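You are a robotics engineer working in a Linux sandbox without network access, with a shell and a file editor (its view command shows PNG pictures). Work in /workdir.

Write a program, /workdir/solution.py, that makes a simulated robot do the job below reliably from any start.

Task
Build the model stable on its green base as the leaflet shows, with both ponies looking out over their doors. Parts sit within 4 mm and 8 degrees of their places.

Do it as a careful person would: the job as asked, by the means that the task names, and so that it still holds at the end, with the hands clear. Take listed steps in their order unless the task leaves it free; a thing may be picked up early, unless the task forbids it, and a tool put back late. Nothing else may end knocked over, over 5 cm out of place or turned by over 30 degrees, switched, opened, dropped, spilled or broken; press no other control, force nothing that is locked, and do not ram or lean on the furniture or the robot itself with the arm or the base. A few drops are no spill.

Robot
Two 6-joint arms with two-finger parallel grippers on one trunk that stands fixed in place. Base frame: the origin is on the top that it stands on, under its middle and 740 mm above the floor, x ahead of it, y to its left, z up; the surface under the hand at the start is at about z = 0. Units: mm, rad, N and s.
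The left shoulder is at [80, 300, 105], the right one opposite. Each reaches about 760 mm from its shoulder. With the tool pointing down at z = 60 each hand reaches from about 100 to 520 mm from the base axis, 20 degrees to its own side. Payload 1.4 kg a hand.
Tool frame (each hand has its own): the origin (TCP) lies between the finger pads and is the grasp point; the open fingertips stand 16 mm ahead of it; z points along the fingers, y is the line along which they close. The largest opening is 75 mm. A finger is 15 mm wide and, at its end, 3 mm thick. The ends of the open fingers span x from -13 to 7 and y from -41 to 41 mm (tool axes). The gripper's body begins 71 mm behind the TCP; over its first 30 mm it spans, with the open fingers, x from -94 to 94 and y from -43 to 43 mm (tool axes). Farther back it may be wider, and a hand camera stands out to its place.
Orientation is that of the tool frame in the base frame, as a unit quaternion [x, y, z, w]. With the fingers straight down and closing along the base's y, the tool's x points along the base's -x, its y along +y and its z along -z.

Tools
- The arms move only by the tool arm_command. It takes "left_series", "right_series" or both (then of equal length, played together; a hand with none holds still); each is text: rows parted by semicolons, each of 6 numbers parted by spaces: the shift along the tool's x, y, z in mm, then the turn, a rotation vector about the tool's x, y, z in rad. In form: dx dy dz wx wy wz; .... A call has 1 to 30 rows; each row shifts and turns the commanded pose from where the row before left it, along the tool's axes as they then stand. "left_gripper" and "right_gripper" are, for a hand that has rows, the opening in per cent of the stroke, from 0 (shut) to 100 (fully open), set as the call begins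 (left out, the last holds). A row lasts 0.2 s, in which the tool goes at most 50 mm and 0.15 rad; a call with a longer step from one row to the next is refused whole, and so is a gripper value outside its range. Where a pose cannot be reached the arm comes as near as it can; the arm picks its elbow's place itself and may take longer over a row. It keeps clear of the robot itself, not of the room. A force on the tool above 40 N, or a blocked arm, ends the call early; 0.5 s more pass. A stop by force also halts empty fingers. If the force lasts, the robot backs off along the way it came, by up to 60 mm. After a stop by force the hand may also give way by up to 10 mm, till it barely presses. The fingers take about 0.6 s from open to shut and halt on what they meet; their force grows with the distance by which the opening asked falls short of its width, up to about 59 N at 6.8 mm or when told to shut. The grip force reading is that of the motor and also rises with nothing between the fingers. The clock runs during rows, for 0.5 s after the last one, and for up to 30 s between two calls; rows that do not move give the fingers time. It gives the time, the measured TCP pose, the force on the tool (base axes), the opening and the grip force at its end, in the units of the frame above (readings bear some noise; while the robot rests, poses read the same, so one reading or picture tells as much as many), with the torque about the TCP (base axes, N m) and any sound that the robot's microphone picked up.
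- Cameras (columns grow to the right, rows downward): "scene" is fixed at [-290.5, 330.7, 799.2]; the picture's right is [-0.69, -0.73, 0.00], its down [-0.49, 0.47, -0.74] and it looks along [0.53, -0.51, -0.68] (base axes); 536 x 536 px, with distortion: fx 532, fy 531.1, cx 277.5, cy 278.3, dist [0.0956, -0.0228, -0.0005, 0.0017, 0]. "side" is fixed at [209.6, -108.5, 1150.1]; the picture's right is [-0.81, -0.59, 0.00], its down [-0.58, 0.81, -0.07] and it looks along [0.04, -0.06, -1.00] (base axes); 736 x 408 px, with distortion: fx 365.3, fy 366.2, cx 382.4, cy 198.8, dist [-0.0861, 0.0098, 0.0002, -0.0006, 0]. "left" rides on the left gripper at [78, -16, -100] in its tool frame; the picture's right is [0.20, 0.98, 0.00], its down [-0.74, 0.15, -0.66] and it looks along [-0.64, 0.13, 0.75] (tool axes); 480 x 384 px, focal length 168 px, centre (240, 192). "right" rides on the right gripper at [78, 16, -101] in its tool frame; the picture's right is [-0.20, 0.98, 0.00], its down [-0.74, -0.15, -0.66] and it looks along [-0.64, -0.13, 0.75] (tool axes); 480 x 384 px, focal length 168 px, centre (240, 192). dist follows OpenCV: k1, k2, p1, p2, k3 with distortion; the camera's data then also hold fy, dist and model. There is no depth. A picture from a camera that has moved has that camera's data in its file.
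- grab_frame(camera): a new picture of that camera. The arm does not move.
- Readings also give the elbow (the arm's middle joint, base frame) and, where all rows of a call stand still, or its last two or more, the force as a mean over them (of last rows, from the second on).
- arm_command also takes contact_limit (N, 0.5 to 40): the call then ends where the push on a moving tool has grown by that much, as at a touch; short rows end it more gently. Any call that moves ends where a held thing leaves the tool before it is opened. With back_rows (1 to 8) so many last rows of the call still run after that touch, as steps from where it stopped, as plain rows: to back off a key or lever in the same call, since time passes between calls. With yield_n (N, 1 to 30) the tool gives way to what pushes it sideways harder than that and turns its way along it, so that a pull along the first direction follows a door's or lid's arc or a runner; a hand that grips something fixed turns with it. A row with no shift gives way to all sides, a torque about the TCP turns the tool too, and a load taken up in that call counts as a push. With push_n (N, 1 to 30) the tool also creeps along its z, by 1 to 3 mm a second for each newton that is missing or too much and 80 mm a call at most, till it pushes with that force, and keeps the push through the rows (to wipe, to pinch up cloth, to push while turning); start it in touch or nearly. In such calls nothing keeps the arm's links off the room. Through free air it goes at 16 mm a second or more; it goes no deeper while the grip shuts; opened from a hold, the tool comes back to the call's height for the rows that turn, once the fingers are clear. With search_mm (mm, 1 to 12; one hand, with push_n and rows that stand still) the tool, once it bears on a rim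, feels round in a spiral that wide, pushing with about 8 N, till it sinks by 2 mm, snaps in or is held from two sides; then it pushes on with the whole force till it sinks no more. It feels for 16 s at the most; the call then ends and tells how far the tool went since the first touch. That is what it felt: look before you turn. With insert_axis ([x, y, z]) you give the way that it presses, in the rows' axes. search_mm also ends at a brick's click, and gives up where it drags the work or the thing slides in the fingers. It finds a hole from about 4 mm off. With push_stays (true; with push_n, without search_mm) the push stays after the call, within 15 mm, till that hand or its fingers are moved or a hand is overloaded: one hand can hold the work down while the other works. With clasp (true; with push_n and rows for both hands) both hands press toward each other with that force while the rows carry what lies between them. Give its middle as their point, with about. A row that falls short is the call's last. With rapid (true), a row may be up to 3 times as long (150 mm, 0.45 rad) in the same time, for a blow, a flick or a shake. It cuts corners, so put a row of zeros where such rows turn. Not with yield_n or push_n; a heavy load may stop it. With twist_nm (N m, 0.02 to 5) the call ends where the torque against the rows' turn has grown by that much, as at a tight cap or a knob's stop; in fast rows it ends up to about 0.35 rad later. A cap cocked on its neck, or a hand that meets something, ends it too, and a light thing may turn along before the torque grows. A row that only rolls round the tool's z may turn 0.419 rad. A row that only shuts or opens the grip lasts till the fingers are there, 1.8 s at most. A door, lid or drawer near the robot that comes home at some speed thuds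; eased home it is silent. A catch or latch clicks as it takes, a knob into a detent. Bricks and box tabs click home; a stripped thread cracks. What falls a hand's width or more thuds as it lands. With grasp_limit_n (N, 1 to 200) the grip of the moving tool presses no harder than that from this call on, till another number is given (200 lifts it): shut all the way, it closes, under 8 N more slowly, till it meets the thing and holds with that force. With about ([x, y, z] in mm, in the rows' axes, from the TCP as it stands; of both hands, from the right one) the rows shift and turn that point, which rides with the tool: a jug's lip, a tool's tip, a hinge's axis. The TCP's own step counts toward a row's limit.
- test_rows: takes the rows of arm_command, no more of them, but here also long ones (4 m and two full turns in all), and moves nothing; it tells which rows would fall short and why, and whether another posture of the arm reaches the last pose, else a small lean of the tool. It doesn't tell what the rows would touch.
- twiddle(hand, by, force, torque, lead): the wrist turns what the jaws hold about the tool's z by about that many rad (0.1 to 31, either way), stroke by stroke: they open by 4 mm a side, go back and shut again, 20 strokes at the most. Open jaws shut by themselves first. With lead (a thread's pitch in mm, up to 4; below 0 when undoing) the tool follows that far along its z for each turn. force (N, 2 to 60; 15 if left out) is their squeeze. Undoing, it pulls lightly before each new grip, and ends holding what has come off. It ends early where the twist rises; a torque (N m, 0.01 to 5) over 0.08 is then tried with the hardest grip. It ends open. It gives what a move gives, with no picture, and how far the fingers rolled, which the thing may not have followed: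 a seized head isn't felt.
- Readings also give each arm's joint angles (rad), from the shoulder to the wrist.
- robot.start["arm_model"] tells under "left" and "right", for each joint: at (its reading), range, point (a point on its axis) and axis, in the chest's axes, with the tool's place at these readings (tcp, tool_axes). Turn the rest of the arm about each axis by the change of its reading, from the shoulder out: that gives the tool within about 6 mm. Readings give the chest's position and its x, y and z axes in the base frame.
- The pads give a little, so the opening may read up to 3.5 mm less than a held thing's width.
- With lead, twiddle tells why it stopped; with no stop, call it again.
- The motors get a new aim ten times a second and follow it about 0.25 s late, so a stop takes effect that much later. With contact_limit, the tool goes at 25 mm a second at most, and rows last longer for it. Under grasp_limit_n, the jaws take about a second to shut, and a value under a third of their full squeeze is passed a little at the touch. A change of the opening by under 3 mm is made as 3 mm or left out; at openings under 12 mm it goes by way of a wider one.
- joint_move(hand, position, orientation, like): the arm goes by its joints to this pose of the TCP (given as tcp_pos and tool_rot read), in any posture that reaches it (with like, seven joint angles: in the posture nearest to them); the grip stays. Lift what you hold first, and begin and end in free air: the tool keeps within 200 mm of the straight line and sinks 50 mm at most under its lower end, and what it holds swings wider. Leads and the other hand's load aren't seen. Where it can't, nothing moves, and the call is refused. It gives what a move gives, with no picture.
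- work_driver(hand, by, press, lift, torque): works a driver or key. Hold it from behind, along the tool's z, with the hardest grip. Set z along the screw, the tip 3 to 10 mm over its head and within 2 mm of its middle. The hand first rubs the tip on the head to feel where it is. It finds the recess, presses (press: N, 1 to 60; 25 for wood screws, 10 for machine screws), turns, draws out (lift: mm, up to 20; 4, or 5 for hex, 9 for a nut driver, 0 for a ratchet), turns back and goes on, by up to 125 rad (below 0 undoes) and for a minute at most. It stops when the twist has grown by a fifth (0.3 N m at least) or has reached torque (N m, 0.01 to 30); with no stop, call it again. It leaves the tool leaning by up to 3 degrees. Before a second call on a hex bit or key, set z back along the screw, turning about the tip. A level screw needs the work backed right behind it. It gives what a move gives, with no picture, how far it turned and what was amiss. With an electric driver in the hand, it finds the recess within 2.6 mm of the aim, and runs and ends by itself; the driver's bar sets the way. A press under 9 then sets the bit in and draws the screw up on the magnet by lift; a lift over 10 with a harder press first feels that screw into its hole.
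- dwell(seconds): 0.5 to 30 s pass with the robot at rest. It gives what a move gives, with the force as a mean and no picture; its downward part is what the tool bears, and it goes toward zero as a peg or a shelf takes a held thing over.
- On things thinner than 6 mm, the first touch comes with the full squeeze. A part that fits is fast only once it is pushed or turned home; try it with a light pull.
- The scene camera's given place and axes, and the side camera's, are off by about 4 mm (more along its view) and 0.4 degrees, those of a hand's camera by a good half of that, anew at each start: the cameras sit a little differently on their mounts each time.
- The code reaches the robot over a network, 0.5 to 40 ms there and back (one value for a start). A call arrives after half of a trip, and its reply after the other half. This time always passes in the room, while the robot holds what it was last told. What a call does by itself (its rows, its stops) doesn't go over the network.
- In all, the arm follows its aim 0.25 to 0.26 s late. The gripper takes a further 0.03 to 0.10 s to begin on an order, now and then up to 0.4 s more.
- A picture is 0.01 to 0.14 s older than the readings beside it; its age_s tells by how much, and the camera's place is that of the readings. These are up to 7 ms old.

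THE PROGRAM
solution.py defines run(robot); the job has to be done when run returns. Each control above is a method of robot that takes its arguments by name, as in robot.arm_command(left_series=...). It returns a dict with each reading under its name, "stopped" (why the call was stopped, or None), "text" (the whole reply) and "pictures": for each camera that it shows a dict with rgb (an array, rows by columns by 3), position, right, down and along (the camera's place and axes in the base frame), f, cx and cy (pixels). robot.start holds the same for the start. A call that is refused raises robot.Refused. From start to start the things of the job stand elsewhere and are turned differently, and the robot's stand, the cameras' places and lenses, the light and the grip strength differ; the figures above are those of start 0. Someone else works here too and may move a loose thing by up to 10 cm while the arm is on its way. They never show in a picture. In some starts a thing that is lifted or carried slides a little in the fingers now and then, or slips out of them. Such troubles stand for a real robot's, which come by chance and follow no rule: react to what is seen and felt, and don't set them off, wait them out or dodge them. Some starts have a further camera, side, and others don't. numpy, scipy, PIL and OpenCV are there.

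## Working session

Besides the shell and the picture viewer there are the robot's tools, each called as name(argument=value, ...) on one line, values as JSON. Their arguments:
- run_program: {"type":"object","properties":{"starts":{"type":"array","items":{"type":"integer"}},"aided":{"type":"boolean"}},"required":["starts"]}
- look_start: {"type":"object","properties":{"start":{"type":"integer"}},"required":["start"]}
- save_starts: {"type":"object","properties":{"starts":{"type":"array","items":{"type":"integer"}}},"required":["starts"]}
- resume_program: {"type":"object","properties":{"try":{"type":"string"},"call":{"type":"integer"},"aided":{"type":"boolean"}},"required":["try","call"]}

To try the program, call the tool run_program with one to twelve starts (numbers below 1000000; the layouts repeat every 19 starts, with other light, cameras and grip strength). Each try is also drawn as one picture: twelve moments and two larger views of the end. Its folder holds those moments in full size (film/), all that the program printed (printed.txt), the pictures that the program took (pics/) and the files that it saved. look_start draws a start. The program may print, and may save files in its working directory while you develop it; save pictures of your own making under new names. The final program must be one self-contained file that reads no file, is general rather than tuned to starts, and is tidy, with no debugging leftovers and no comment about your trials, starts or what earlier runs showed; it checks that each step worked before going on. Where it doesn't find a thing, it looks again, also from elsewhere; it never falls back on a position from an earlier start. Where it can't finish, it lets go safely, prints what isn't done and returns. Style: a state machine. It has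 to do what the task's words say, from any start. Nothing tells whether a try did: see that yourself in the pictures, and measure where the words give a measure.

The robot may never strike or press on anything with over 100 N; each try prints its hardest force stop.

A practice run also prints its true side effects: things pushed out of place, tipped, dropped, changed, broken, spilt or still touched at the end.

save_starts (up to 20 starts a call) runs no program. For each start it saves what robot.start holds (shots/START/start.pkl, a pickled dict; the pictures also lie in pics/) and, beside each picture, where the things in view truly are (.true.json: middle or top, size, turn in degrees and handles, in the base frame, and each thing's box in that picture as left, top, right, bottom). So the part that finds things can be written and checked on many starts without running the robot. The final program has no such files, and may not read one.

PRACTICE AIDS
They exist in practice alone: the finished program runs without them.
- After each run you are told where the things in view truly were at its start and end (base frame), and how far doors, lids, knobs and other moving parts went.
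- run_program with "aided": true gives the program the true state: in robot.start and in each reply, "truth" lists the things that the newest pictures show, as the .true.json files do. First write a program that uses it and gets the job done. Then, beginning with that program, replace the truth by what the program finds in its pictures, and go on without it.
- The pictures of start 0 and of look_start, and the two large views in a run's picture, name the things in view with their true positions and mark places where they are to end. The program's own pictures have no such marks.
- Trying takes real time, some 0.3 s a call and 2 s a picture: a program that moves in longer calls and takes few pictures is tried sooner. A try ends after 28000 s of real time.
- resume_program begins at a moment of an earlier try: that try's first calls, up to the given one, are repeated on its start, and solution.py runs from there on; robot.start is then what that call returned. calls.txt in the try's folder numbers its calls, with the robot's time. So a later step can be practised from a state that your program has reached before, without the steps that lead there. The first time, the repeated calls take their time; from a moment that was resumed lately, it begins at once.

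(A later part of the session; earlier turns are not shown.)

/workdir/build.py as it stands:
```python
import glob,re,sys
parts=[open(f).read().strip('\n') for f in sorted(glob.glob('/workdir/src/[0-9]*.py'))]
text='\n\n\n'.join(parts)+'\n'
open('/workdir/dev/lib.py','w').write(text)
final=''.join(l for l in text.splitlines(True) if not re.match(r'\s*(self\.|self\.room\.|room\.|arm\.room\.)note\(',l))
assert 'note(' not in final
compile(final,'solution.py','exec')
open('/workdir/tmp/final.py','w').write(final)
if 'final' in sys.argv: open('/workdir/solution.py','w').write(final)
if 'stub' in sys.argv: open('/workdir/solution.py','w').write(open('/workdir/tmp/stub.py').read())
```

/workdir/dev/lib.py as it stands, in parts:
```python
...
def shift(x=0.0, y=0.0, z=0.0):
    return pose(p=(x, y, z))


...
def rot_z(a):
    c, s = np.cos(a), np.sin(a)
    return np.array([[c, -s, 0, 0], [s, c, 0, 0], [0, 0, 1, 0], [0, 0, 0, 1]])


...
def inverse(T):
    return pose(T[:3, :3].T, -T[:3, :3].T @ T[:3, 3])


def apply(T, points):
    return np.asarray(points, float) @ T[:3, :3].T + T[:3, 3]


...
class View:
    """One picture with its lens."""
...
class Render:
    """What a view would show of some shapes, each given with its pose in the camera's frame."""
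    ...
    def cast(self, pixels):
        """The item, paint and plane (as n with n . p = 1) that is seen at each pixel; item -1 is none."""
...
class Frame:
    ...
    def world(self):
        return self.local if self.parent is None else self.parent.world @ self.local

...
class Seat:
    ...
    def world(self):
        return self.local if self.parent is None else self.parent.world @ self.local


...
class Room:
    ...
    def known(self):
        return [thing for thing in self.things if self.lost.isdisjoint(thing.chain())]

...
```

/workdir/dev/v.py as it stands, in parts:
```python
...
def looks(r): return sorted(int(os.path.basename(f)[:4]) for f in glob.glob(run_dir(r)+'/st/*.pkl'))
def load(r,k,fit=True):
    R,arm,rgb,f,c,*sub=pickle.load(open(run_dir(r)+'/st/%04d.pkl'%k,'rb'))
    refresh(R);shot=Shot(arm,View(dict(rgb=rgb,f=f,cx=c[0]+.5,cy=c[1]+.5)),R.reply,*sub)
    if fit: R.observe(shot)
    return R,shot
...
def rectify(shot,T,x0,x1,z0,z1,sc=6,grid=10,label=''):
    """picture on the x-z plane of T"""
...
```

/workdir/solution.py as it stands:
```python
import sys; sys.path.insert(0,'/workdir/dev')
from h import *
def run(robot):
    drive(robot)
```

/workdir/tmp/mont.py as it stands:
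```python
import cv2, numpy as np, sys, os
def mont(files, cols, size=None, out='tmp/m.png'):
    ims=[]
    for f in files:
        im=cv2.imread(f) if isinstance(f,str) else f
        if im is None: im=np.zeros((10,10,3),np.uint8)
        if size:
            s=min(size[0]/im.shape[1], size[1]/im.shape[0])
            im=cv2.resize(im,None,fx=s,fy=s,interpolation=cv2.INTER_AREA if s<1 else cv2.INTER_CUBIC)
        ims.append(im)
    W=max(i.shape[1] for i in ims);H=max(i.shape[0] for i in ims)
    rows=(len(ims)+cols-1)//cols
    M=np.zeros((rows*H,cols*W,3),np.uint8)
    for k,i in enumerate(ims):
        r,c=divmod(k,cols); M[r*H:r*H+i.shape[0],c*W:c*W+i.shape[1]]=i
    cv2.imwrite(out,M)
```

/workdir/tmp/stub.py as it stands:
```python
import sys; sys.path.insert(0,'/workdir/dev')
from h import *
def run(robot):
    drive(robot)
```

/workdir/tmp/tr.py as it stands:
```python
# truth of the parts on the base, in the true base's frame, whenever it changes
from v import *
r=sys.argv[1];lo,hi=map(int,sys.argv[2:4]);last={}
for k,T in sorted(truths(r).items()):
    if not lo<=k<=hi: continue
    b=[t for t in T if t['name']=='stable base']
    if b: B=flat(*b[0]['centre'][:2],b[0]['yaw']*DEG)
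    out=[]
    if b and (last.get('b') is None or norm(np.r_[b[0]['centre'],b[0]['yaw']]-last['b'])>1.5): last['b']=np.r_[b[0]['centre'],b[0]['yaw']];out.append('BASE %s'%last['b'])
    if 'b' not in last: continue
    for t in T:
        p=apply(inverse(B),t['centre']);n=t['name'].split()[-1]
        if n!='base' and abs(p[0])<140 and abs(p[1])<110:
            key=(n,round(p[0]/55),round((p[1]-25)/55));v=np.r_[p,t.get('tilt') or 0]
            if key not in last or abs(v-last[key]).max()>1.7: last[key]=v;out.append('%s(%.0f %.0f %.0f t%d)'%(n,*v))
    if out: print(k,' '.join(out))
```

```bash
cd /workdir; awk '$1>=649 && $1<=672' runs/031_start210/log.txt | grep -v "refit\|take" | cut -c1-130; ./r tmp/tr.py 031_start210 618 672 | cut -c1-200; awk '$1>=620 && $1<=646' runs/031_start214/log.txt | grep -v "refit\|take" | cut -c1-130; ./r tmp/ins.py 031 | tail -45 | cut -c1-170
```

```text
649 hover [2.0 -0.3 2.9 -0.3] [0.2 -5.3 -0.0] top 12.2
651 dip [2.7 -1.1 -4.4 -1.5] [0.1 -5.9 -0.2] top 6.0
653 push [-2.1 1.2 -7.6 0.6] [0.1 -5.8 -0.3] top 2.7
655 righted [-2.0 -1.2 -17.6 -1.3] [-0.1 -5.8 -0.1] top -7.4
657 lower [-1.8 -0.5 -40.9 -0.7] [0.4 0.2 -0.1] top -40.9
659 lower [-0.6 -1.1 -73.4 -1.2] [-0.2 -0.1 -0.0] top -73.2
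661 lower [0.5 -0.6 -105.5 -0.0] [-0.4 0.1 0.3] top -105.5
664 > check
667 left wall [-0.0 0.5 0.4 0.5 -0.4 0.3] 161 160 [55.0 36.0] [77.0 68.0]
667 > choose
667 > plan
670 inspect wall 139 118 742 645
670 ===== wall [110.0 25.0] left False [12.8 0.0 55.7 -0.0 -163.0 -0.0] 1.64
670 > pick
618 BASE [ 312. -271.    8. -134.] post(110 -30 63 t0) post(0 -30 63 t0) post(110 80 63 t0) post(1 80 63 t0) post(-109 -29 63 t0) post(-110 80 63 t0) wall(58 78 190 t5) wall(-54 79 66 t0) wall(-109 25
620 wall(61 80 184 t5)
622 wall(61 80 182 t6)
626 wall(59 80 173 t6)
628 wall(63 80 168 t6)
630 post(112 79 63 t2) wall(64 80 158 t5)
632 post(-1 -30 63 t2) post(-1 81 63 t2) wall(57 80 130 t1) wall(-57 80 67 t1) divider(-1 25 66 t2)
634 post(-111 -29 63 t2) post(-112 80 63 t2) wall(57 79 99 t0) wall(-111 26 66 t2)
636 post(-3 -30 63 t4) post(117 79 63 t7) post(-4 80 63 t5) post(-113 -30 63 t3) post(-113 80 63 t4) wall(58 80 77 t1) wall(-59 80 70 t4) wall(-113 25 66 t4) divider(-4 26 66 t4)
642 wall(58 80 75 t1)
645 post(0 -30 63 t0) post(111 79 63 t0) post(1 80 63 t0) post(-109 -29 63 t0) post(-110 80 63 t0) wall(54 80 176 t1) wall(-54 79 66 t0) wall(-109 25 66 t0) divider(1 25 66 t0)
647 wall(57 77 181 t6)
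649 wall(59 80 179 t5)
651 wall(59 80 172 t6)
653 post(112 79 63 t2) wall(64 78 169 t6)
655 wall(64 80 159 t6)
657 wall(57 80 131 t1)
659 wall(56 80 98 t0)
661 post(111 79 63 t0) wall(55 80 66 t0)
622 hold [52.2 -0.2 53.5 165.9 -2.0 -69.2] 139 131 508 430
624 hover [5.1 -4.0 3.5 5.1] [-14.3 -17.5 -0.4] top 13.3
626 hover [2.3 -1.6 6.8 2.9] [-15.7 -15.7 0.0] top 16.4
628 hover [4.0 -2.3 2.1 3.3] [-14.5 -16.8 -0.5] top 11.7
630 hover [3.0 0.8 4.5 0.4] [-15.8 -15.9 -0.4] top 14.2
632 hover [-1.5 7.0 12.7 -5.6] [-16.3 -15.4 -0.0] top 22.4
634 dip [3.5 2.4 -3.0 -1.0] [-16.1 -15.6 -0.0] top 6.7
636 push [1.0 1.6 -4.2 0.0] [-16.4 -16.8 0.7] top 6.0
638 TRACK post 0.11 [6.1 -0.2 -1.5 -0.1 -3.7 0.0]
638 righted [2.0 -0.0 -7.8 0.2] [0.1 -2.2 0.4] top -7.1
640 lower [1.5 -0.0 -12.3 0.3] [-0.0 0.8 0.9] top -12.3
643 > check
644 left post [-0.0 0.3 0.1 -0.1 0.1 0.1] 70 67
644 > choose
644 > plan
646 inspect divider 121 81 990 675
646 ===== divider [0.0 25.0] left True [19.5 0.0 53.7 -0.0 -156.0 -0.0] 3.16
646 > pick
210 446 divi n5 h(1.8 0.6 5 0.7) d(1.7 -0.6 -3 -0.2) p(-1.9 -1.6 -6 -1.2) p(-2.3 -0.8 -8 -0.4) left 8
210 533 wall n2 h(3.1 0.5 5 0.6) d(0.9 1.8 -3 1.8) p(-3.6 0.6 -7 0.4) p(-3.0 -0.5 -8 -0.8) left 10
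210 624 wall n3 h(2.3 -0.1 4 -0.1) d(2.9 -0.4 -4 -0.4) p(-0.9 -0.5 -9 0.0) r(-2.3 0.2 -18 0.0) RETRY 9
214 677 divi n5 h(1.6 1.1 4 -0.2) d(2.6 -1.6 -5 -1.3) p(0.2 -1.4 -6 -0.6) p(-0.4 -0.9 -7 -0.9) left 8
214 725 wall n5 h(2.0 -0.7 5 -0.6) d(1.7 0.8 -7 1.0) p(-2.6 -2.0 -11 -1.6) p(-2.5 -1.1 -12 -1.8) left 9
214 906 door n4 h(1.8 -0.0 5 0.3) d(1.8 0.0 -3 0.5) p(-0.0 -0.2 -6 -0.3) p(-0.7 1.0 -6 0.9) left 8
214 949 door n3 h(2.2 -0.1 6 0.1) d(1.4 -0.1 -2 -0.0) p(0.2 -0.9 -6 -1.5) p(-0.3 -0.2 -9 -0.0) left 8
217 469 wall n2 h(3.3 0.4 6 0.4) d(3.9 -1.0 -4 -1.2) p(1.1 -1.4 -8 -2.1) p(-0.4 0.4 -8 0.1) left 8
217 626 door n3 h(3.0 0.3 5 -0.2) d(2.3 -0.3 -4 -0.4) p(-1.1 -1.2 -7 -1.9) p(-1.4 0.5 -8 -0.1) left 8
219 473 wall n4 h(1.9 0.3 6 0.1) d(2.7 -1.1 -4 -1.3) p(0.9 -2.0 -6 -2.4) p(0.6 -1.6 -6 -2.2) left 9
219 526 wall n5 h(0.9 -0.0 6 -0.1) d(2.3 -0.5 -2 -0.4) p(0.4 -0.9 -8 -0.5) p(-1.9 -1.3 -8 -0.8) left 8
219 574 wall n3 h(1.8 0.3 4 0.2) d(4.0 -1.7 -1 -1.3) p(-1.9 -2.0 -7 -1.5) p(-1.0 -2.2 -7 -1.4) left 9
219 703 door n2 h(1.2 0.1 4 -0.2) d(0.7 0.7 -2 0.3) p(-1.3 1.7 -4 2.6) p(-1.9 -0.4 -8 -0.2) left 8
220 524 wall n5 h(3.4 2.1 7 1.8) d(2.5 -0.1 -4 -0.5) p(0.3 -2.6 -8 -2.6) p(-0.9 0.1 -7 0.2) left 8
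220 573 wall n4 h(1.9 -0.3 5 -0.3) d(3.1 1.2 -4 1.2) p(0.6 -0.0 -7 -0.3) p(0.1 -0.5 -8 -0.8) left 9
220 656 wall n3 h(1.7 -0.0 6 -0.3) d(1.9 0.0 -3 -0.2) p(-2.5 -1.2 -7 -1.1) p(-2.4 -1.0 -7 -1.0) left 8
220 737 wall n3 h(1.5 -0.4 3 -0.4) d(1.6 -0.0 -2 -0.0) p(-1.4 -1.1 -9 -1.4) p(-1.1 -0.9 -6 -0.0) left 8
220 782 door n3 h(1.4 -0.6 6 -0.6) d(3.1 0.4 -3 0.6) p(0.0 -1.3 -7 -1.0) p(-1.6 -0.4 -8 -0.6) left 8
221 486 wall n1 h(2.1 0.1 4 0.3) d(2.0 0.5 -2 0.4) p(0.1 0.7 -8 0.4) p(-2.4 2.2 -8 1.8) left 9
221 530 wall n1 h(1.3 -0.6 4 -1.0) d(1.7 -0.1 -3 -0.5) p(-0.4 -1.3 -6 -1.6) p(-2.3 0.0 -8 -0.3) left 8
221 576 wall n1 h(2.0 0.2 3 0.5) d(1.5 -1.4 -2 -0.9) p(-2.8 -1.0 -4 -1.3) p(-1.7 1.1 -8 1.1) left 8
221 622 wall n2 h(2.6 -0.4 4 0.1) d(0.1 1.8 -6 2.0) p(-3.1 2.3 -11 1.8) p(-3.7 0.8 -11 0.2) left 9
43 43
[[  2.1   0.    4.8  -0. ]
 [  2.2   0.1  -3.    0.1]
 [ -1.   -0.3  -7.2  -0.3]
 [ -1.5  -0.1 -12.5  -0.1]]
[[0.7 0.7 1.  0.7]
 [0.9 0.9 1.4 1. ]
 [1.1 1.1 1.8 1.1]
 [0.9 0.9 4.8 0.8]]
[[1.  1.2 1.9 1.1]
 [1.1 1.  2.1 1.1]
 [0.9 1.1 4.9 1.1]]
```

```bash
cd /workdir; python build.py final; wc solution.py
```

```text
  2424  14408 118805 solution.py
```

run_program(starts=[228,231])

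```text
start 228: the program ran to its end; ended at 1225 s after 814 calls; force stops 0; side effects: none; picture: runs/033_start228/film.png
truly, at the start (base frame, mm): stable base middle [253.0, -212.0, 8.0], turned 2.0 degrees; grooved post middle [440.0, 147.0, 64.0], turned -87.0 degrees; grooved post middle [443.0, 100.0, 64.0], turned -87.0 degrees; grooved post middle [446.0, 52.0, 64.0], turned -87.0 degrees; grooved post middle [448.0, 4.0, 64.0], turned -87.0 degrees; grooved post middle [451.0, -44.0, 64.0], turned -87.0 degrees; grooved post middle [454.0, -92.0, 64.0], turned -87.0 degrees; red wall middle [263.0, 182.0, 55.0], turned -9.0 degrees; red wall middle [257.0, 143.0, 55.0], turned -9.0 degrees; red wall middle [250.0, 105.0, 55.0], turned -9.0 degrees; red wall middle [244.0, 66.0, 55.0], turned -9.0 degrees; stall divider middle [238.0, 28.0, 55.0], turned -9.0 degrees; green half door middle [231.0, -11.0, 33.0], turned -9.0 degrees; green half door middle [225.0, -49.0, 33.0], turned -9.0 degrees; brown pony middle [75.0, -598.0, 39.0], turned 6.0 degrees; grey pony middle [120.0, -403.0, 39.0], turned 29.0 degrees
truly, at the end (base frame, mm): stable base middle [275.0, -216.0, 8.0], turned -17.0 degrees; grooved post middle [161.0, -213.0, 63.0], turned -107.0 degrees; grooved post middle [266.0, -245.0, 63.0], turned -107.0 degrees; grooved post middle [193.0, -107.0, 63.0], turned -107.0 degrees; grooved post middle [298.0, -140.0, 63.0], turned 163.0 degrees; grooved post middle [371.0, -277.0, 63.0], turned 163.0 degrees; grooved post middle [404.0, -172.0, 63.0], turned 163.0 degrees; red wall middle [177.0, -161.0, 66.0], turned -107.0 degrees; red wall middle [246.0, -124.0, 66.0], turned -17.0 degrees; red wall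 middle [350.0, -156.0, 66.0], turned -17.0 degrees; red wall middle [387.0, -224.0, 66.0], turned 73.0 degrees; stall divider middle [282.0, -193.0, 66.0], turned 73.0 degrees; green half door middle [214.0, -229.0, 44.0], turned -17.0 degrees; green half door middle [318.0, -261.0, 44.0], turned -17.0 degrees; brown pony middle [228.0, -181.0, 51.0], turned -107.0 degrees; grey pony middle [333.0, -213.0, 51.0], turned -107.0 degrees
The stable is built.

start 231: the program ran to its end; ended at 1490 s after 1025 calls; force stops 0; side effects: none; picture: runs/033_start231/film.png
truly, at the start (base frame, mm): stable base middle [360.0, -158.0, 8.0], turned 177.0 degrees; grooved post middle [474.0, 296.0, 64.0], turned -100.0 degrees; grooved post middle [465.0, 249.0, 64.0], turned -100.0 degrees; grooved post middle [457.0, 202.0, 64.0], turned -100.0 degrees; grooved post middle [448.0, 155.0, 64.0], turned -100.0 degrees; grooved post middle [440.0, 107.0, 64.0], turned -100.0 degrees; grooved post middle [431.0, 60.0, 64.0], turned -100.0 degrees; red wall middle [277.0, 276.0, 55.0], turned -16.0 degrees; red wall middle [266.0, 238.0, 55.0], turned -16.0 degrees; red wall middle [254.0, 201.0, 55.0], turned -16.0 degrees; red wall middle [243.0, 163.0, 55.0], turned -16.0 degrees; stall divider middle [232.0, 126.0, 55.0], turned -16.0 degrees; green half door middle [221.0, 89.0, 33.0], turned -16.0 degrees; green half door middle [210.0, 51.0, 33.0], turned -16.0 degrees; brown pony middle [321.0, -427.0, 39.0], turned -6.0 degrees; grey pony middle [193.0, -544.0, 39.0], turned -74.0 degrees
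truly, at the end (base frame, mm): stable base middle [326.0, -145.0, 8.0], turned 161.0 degrees; grooved post middle [300.0, -220.0, 63.0], turned 161.0 degrees; grooved post middle [233.0, -81.0, 63.0], turned -109.0 degrees; grooved post middle [336.0, -117.0, 63.0], turned -110.0 degrees; grooved post middle [404.0, -256.0, 63.0], turned -109.0 degrees; grooved post middle [440.0, -153.0, 63.0], turned -109.0 degrees; red wall middle [248.0, -203.0, 66.0], turned -19.0 degrees; red wall middle [214.0, -133.0, 66.0], turned -109.0 degrees; red wall middle [351.0, -238.0, 66.0], turned -19.0 degrees; red wall middle [422.0, -204.0, 66.0], turned 71.0 degrees; stall divider middle [318.0, -168.0, 66.0], turned 71.0 degrees; green half door middle [284.0, -98.0, 44.0], turned -19.0 degrees; green half door middle [388.0, -135.0, 44.0], turned -19.0 degrees; brown pony middle [372.0, -182.0, 51.0], turned 71.0 degrees; grey pony middle [268.0, -145.0, 51.0], turned 71.0 degrees; toy trough middle [297.0, -59.0, 22.0], turned 161.0 degrees
The stable is built.
```

```bash
cd /workdir; ls runs/033_start231/pics | tail -5; ls runs/033_start231/pics | wc -l; ls runs/033_start231/film; ls tmp/*.png pics 2>/dev/null | head -30; du -sh runs; df -h . | tail -1
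```

```text
993_left.png
995_left.json
995_left.png
997_left.json
997_left.png
830
00_0s.png
01_39s.png
02_134s.png
03_194s.png
04_273s.png
05_385s.png
06_485s.png
07_669s.png
08_918s.png
09_1132s.png
10_1324s.png
11_1490s.png
tmp/m1.png
tmp/m2.png

pics:
15G	runs
/dev/vda        252G   17G   65G  21% /
```

View /workdir/runs/033_start231/film.png

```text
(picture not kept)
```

```bash
cd /workdir; cat > tmp/last.py <<'E'
# last hand pictures of runs (no harness needed)
import sys,glob,os,cv2
from mont import mont
ims=[]
for r in sys.argv[2:]:
  for d in sorted(glob.glob('/workdir/runs/%s*'%r)):
    fs=sorted(glob.glob(d+'/pics/*.png'),key=lambda f:int(os.path.basename(f).split('_')[0]))
    for f in fs[-int(sys.argv[1]):]:
        im=cv2.imread(f)[:250,90:390].copy();cv2.putText(im,d[-3:]+' '+os.path.basename(f)[:4],(3,14),0,.5,(0,0,255),1);ims.append(im)
mont(ims,4)
E
./r tmp/last.py 4 033; cp tmp/m.png tmp/m1.png
cat > tmp/t.py <<'E'
from v import *
best=[]
for d in sorted(glob.glob('/workdir/runs/031_start*')):
  for k in looks(d)[::6]:
    R,arm,rgb,f,c,*sub=pickle.load(open(d+'/st/%04d.pkl'%k,'rb'))
    if R.leaflet in R.lost: continue
    P=apply(inverse(arm.camera.world)@R.leaflet.world,R.leaflet.shape.faces[0,0]+np.array([[0,0],[1,0],[1,1],[0,1]])@R.leaflet.shape.faces[0,1:])
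    if P[:,2].min()<20: continue
    uv=P[:,:2]/P[:,2:]*f+c
    if uv.min()<0 or uv[:,0].max()>480 or uv[:,1].max()>330: continue
    best.append((cv2.contourArea(uv.astype('f4')),d,k,uv))
best.sort(key=lambda e:-e[0]);ims=[]
for a,d,k,uv in best[:2]:
    print(a,d,k);rgb=pickle.load(open(d+'/st/%04d.pkl'%k,'rb'))[2]
    H=cv2.getPerspectiveTransform(uv.astype('f4'),np.float32([[0,700],[1000,700],[1000,0],[0,0]]));ims.append(cv2.warpPerspective(rgb[...,::-1],H,(1000,700),flags=cv2.INTER_CUBIC))
mont(ims[:1],1)
E
./r tmp/t.py; sed -n '/^def leaflet_shape/,/^def /p' src/20_shapes.py
```

```text
24774.676822174457 /workdir/runs/031_start221 199
22740.156966731513 /workdir/runs/031_start220 1060
def leaflet_shape():
    """A card that leans back on its stand; its origin is the middle of its lower edge."""
    shape, slope = Shape(), np.array([151.0, 0, 262.0])
    shape.patch((0, 212.4, 0), (0, -424.8, 0), 0.4 * slope, "paper")
    shape.patch((0, 212.4, 0) + 0.4 * slope, (0, -424.8, 0), 0.6 * slope, "unknown")
    return shape.solid((0, -213, 0), (90, 213, 303), rot_y(np.arctan2(slope[0], slope[2]))).done("paper")


def pony_shape(coat):
```

View /workdir/tmp/m1.png

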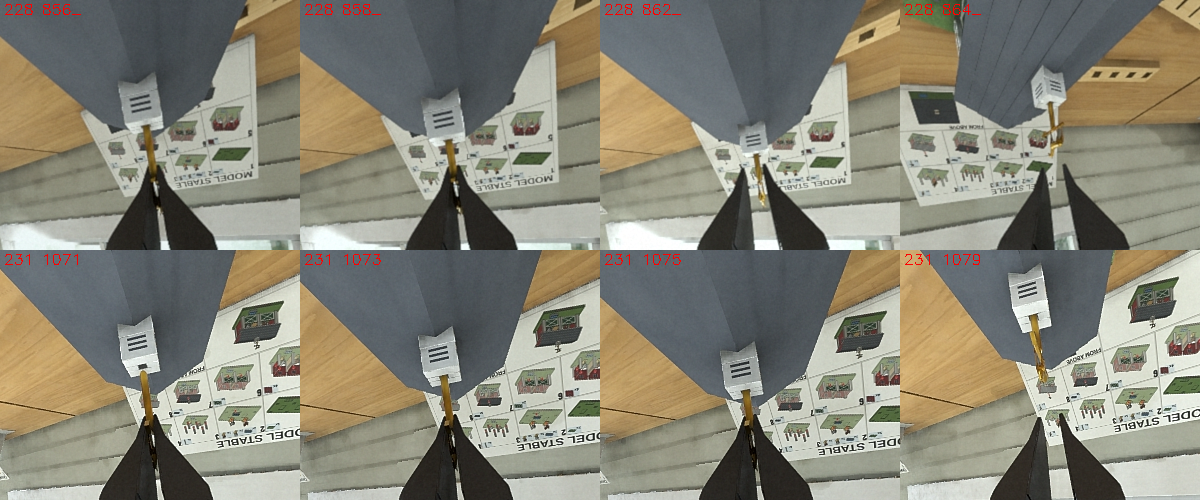

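View /workdir/tmp/m.png

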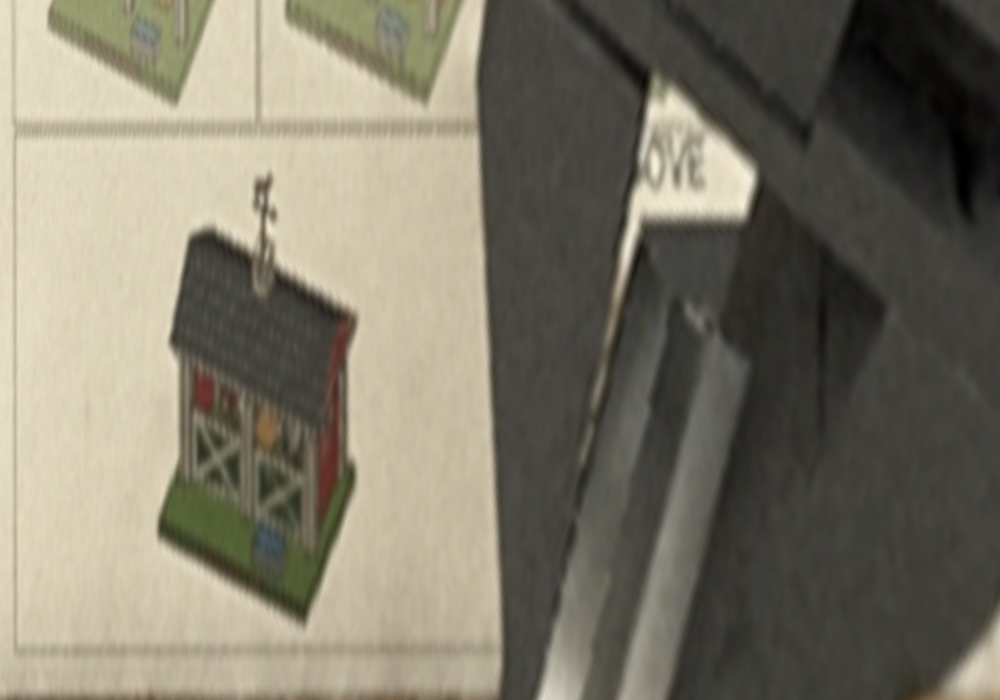

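```bash
cd /workdir; sed -n '/^def wall_shape/,/^def vane_shape/p' src/20_shapes.py | head -40; cat > tmp/t.py <<'E'
from v import *
best={}
for d in sorted(glob.glob('/workdir/runs/031_start2[12][70]')):
  for k in looks(d)[::2]:
    R,arm,rgb,f,c,*sub=pickle.load(open(d+'/st/%04d.pkl'%k,'rb'))
    for n,t in enumerate(R.things):
        if t.name not in('divider','door','roof','wall') or t not in R.known() or t.parent is arm.tool: continue
        if t.name=='wall' and n!=[i for i,x in enumerate(R.things) if x.name=='wall'][0]: continue
        if t.name=='door' and n!=len(R.things)-1: continue
        if d[-3:]!='217': continue
        T=inverse(arm.camera.world)@t.world;cam=inverse(T)[:3,3]
        q=np.array([(-52,0,0),(52,0,0),(52,0,100 if t.name!='door' else 56),(-52,0,100 if t.name!='door' else 56)])
        P=apply(T,q)
        if P[:,2].min()<20: continue
        uv=P[:,:2]/P[:,2:]*f+c
        if uv.min()<0 or uv[:,0].max()>480 or uv[:,1].max()>250: continue
        view=View(dict(rgb=rgb,f=f,cx=c[0]+.5,cy=c[1]+.5));kn=R.known()+arm.fingers
        it=Render(view,[(x.shape,inverse(arm.camera.world)@x.world) for x in kn]).cast(np.random.dirichlet(np.ones(4),200)@uv)[0]
        a=cv2.contourArea(uv.astype('f4'))*np.mean(it==kn.index(t))**2;key=(t.name,cam[1]>0)
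        if a>best.get(key,(0,))[0]: best[key]=(a,d,k,n)
ims=[]
for key,(a,d,k,n) in sorted(best.items()):
    if key[0]=='roof': continue
    R,s=load(d,k,False);t=R.things[n]
    ims.append(rectify(s,t.world@rot_z(np.pi*key[1])@shift(y=-2.5),-60,60,-5,110,3,200,'%s %s %d'%(*key,k)))
mont(ims,3)
E
./r tmp/t.py
```

```text
def wall_shape():
    return panel_shape("red", WALL_HEIGHT, [(50.4, 95.2, 99.9, "white"), (17.2, 53, 82.5, "white"),
                                            (14.5, 55.5, 80, "unknown")], "red", "red top")


def divider_shape():
    return panel_shape("tan", WALL_HEIGHT, [(42.5, 59.2, 92.5, "bars")])


def door_shape():
    return panel_shape("green", DOOR_HEIGHT, [(44, 0, 55, "white"), (38, 5, 50, "unknown")], "green top")


def leaflet_shape():
    """A card that leans back on its stand; its origin is the middle of its lower edge."""
    shape, slope = Shape(), np.array([151.0, 0, 262.0])
    shape.patch((0, 212.4, 0), (0, -424.8, 0), 0.4 * slope, "paper")
    shape.patch((0, 212.4, 0) + 0.4 * slope, (0, -424.8, 0), 0.6 * slope, "unknown")
    return shape.solid((0, -213, 0), (90, 213, 303), rot_y(np.arctan2(slope[0], slope[2]))).done("paper")


def pony_shape(coat):
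    shape = Shape().box((-29, -14, 0), (29, 14, 6.2), "straw")
    for points in ([(-25, 6, 38), (-25, 6, 53), (-16, 9, 37), (-16, 9, 55), (22, 7, 37), (22, 7, 54)],
                   [(10, 4, 52), (24, 4, 45), (25, 2, 76), (33, 3, 66)], [(29, 3, 77), (31, 3, 65), (47, 2, 62)]):
        shape.hull(points + [(x, -y, z) for x, y, z in points], coat)
    shape.box((-36, -1.5, 24), (-25, 1.5, 55), "unknown").solid((-24, -9, 6), (23, 9, 56))
    return shape.solid((12, -4, 56), (38, 4, 79)).solid((38, -3.5, 58), (47, 3.5, 70)).done(coat, "straw")


def vane_shape():
```

View /workdir/tmp/m.png

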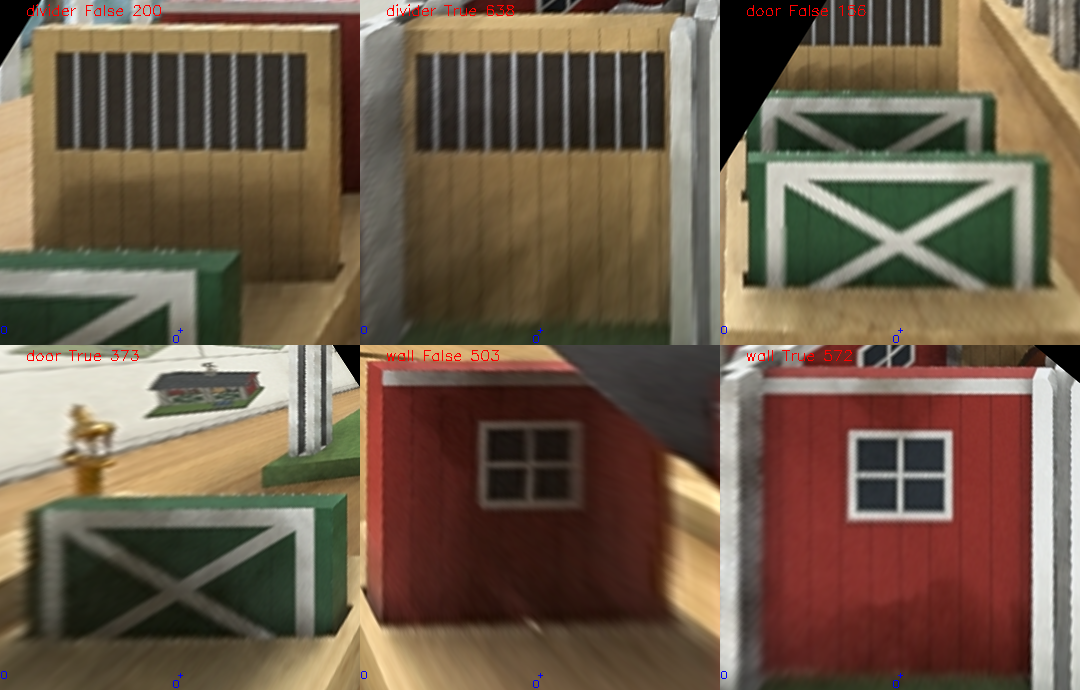

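```bash
cd /workdir; rm -rf runs/02[0-8]_*/st runs/01[6-9]_*/st runs/02[0-8]_*/pics; python build.py stub; du -sh runs
```

```text
11G	runs
```

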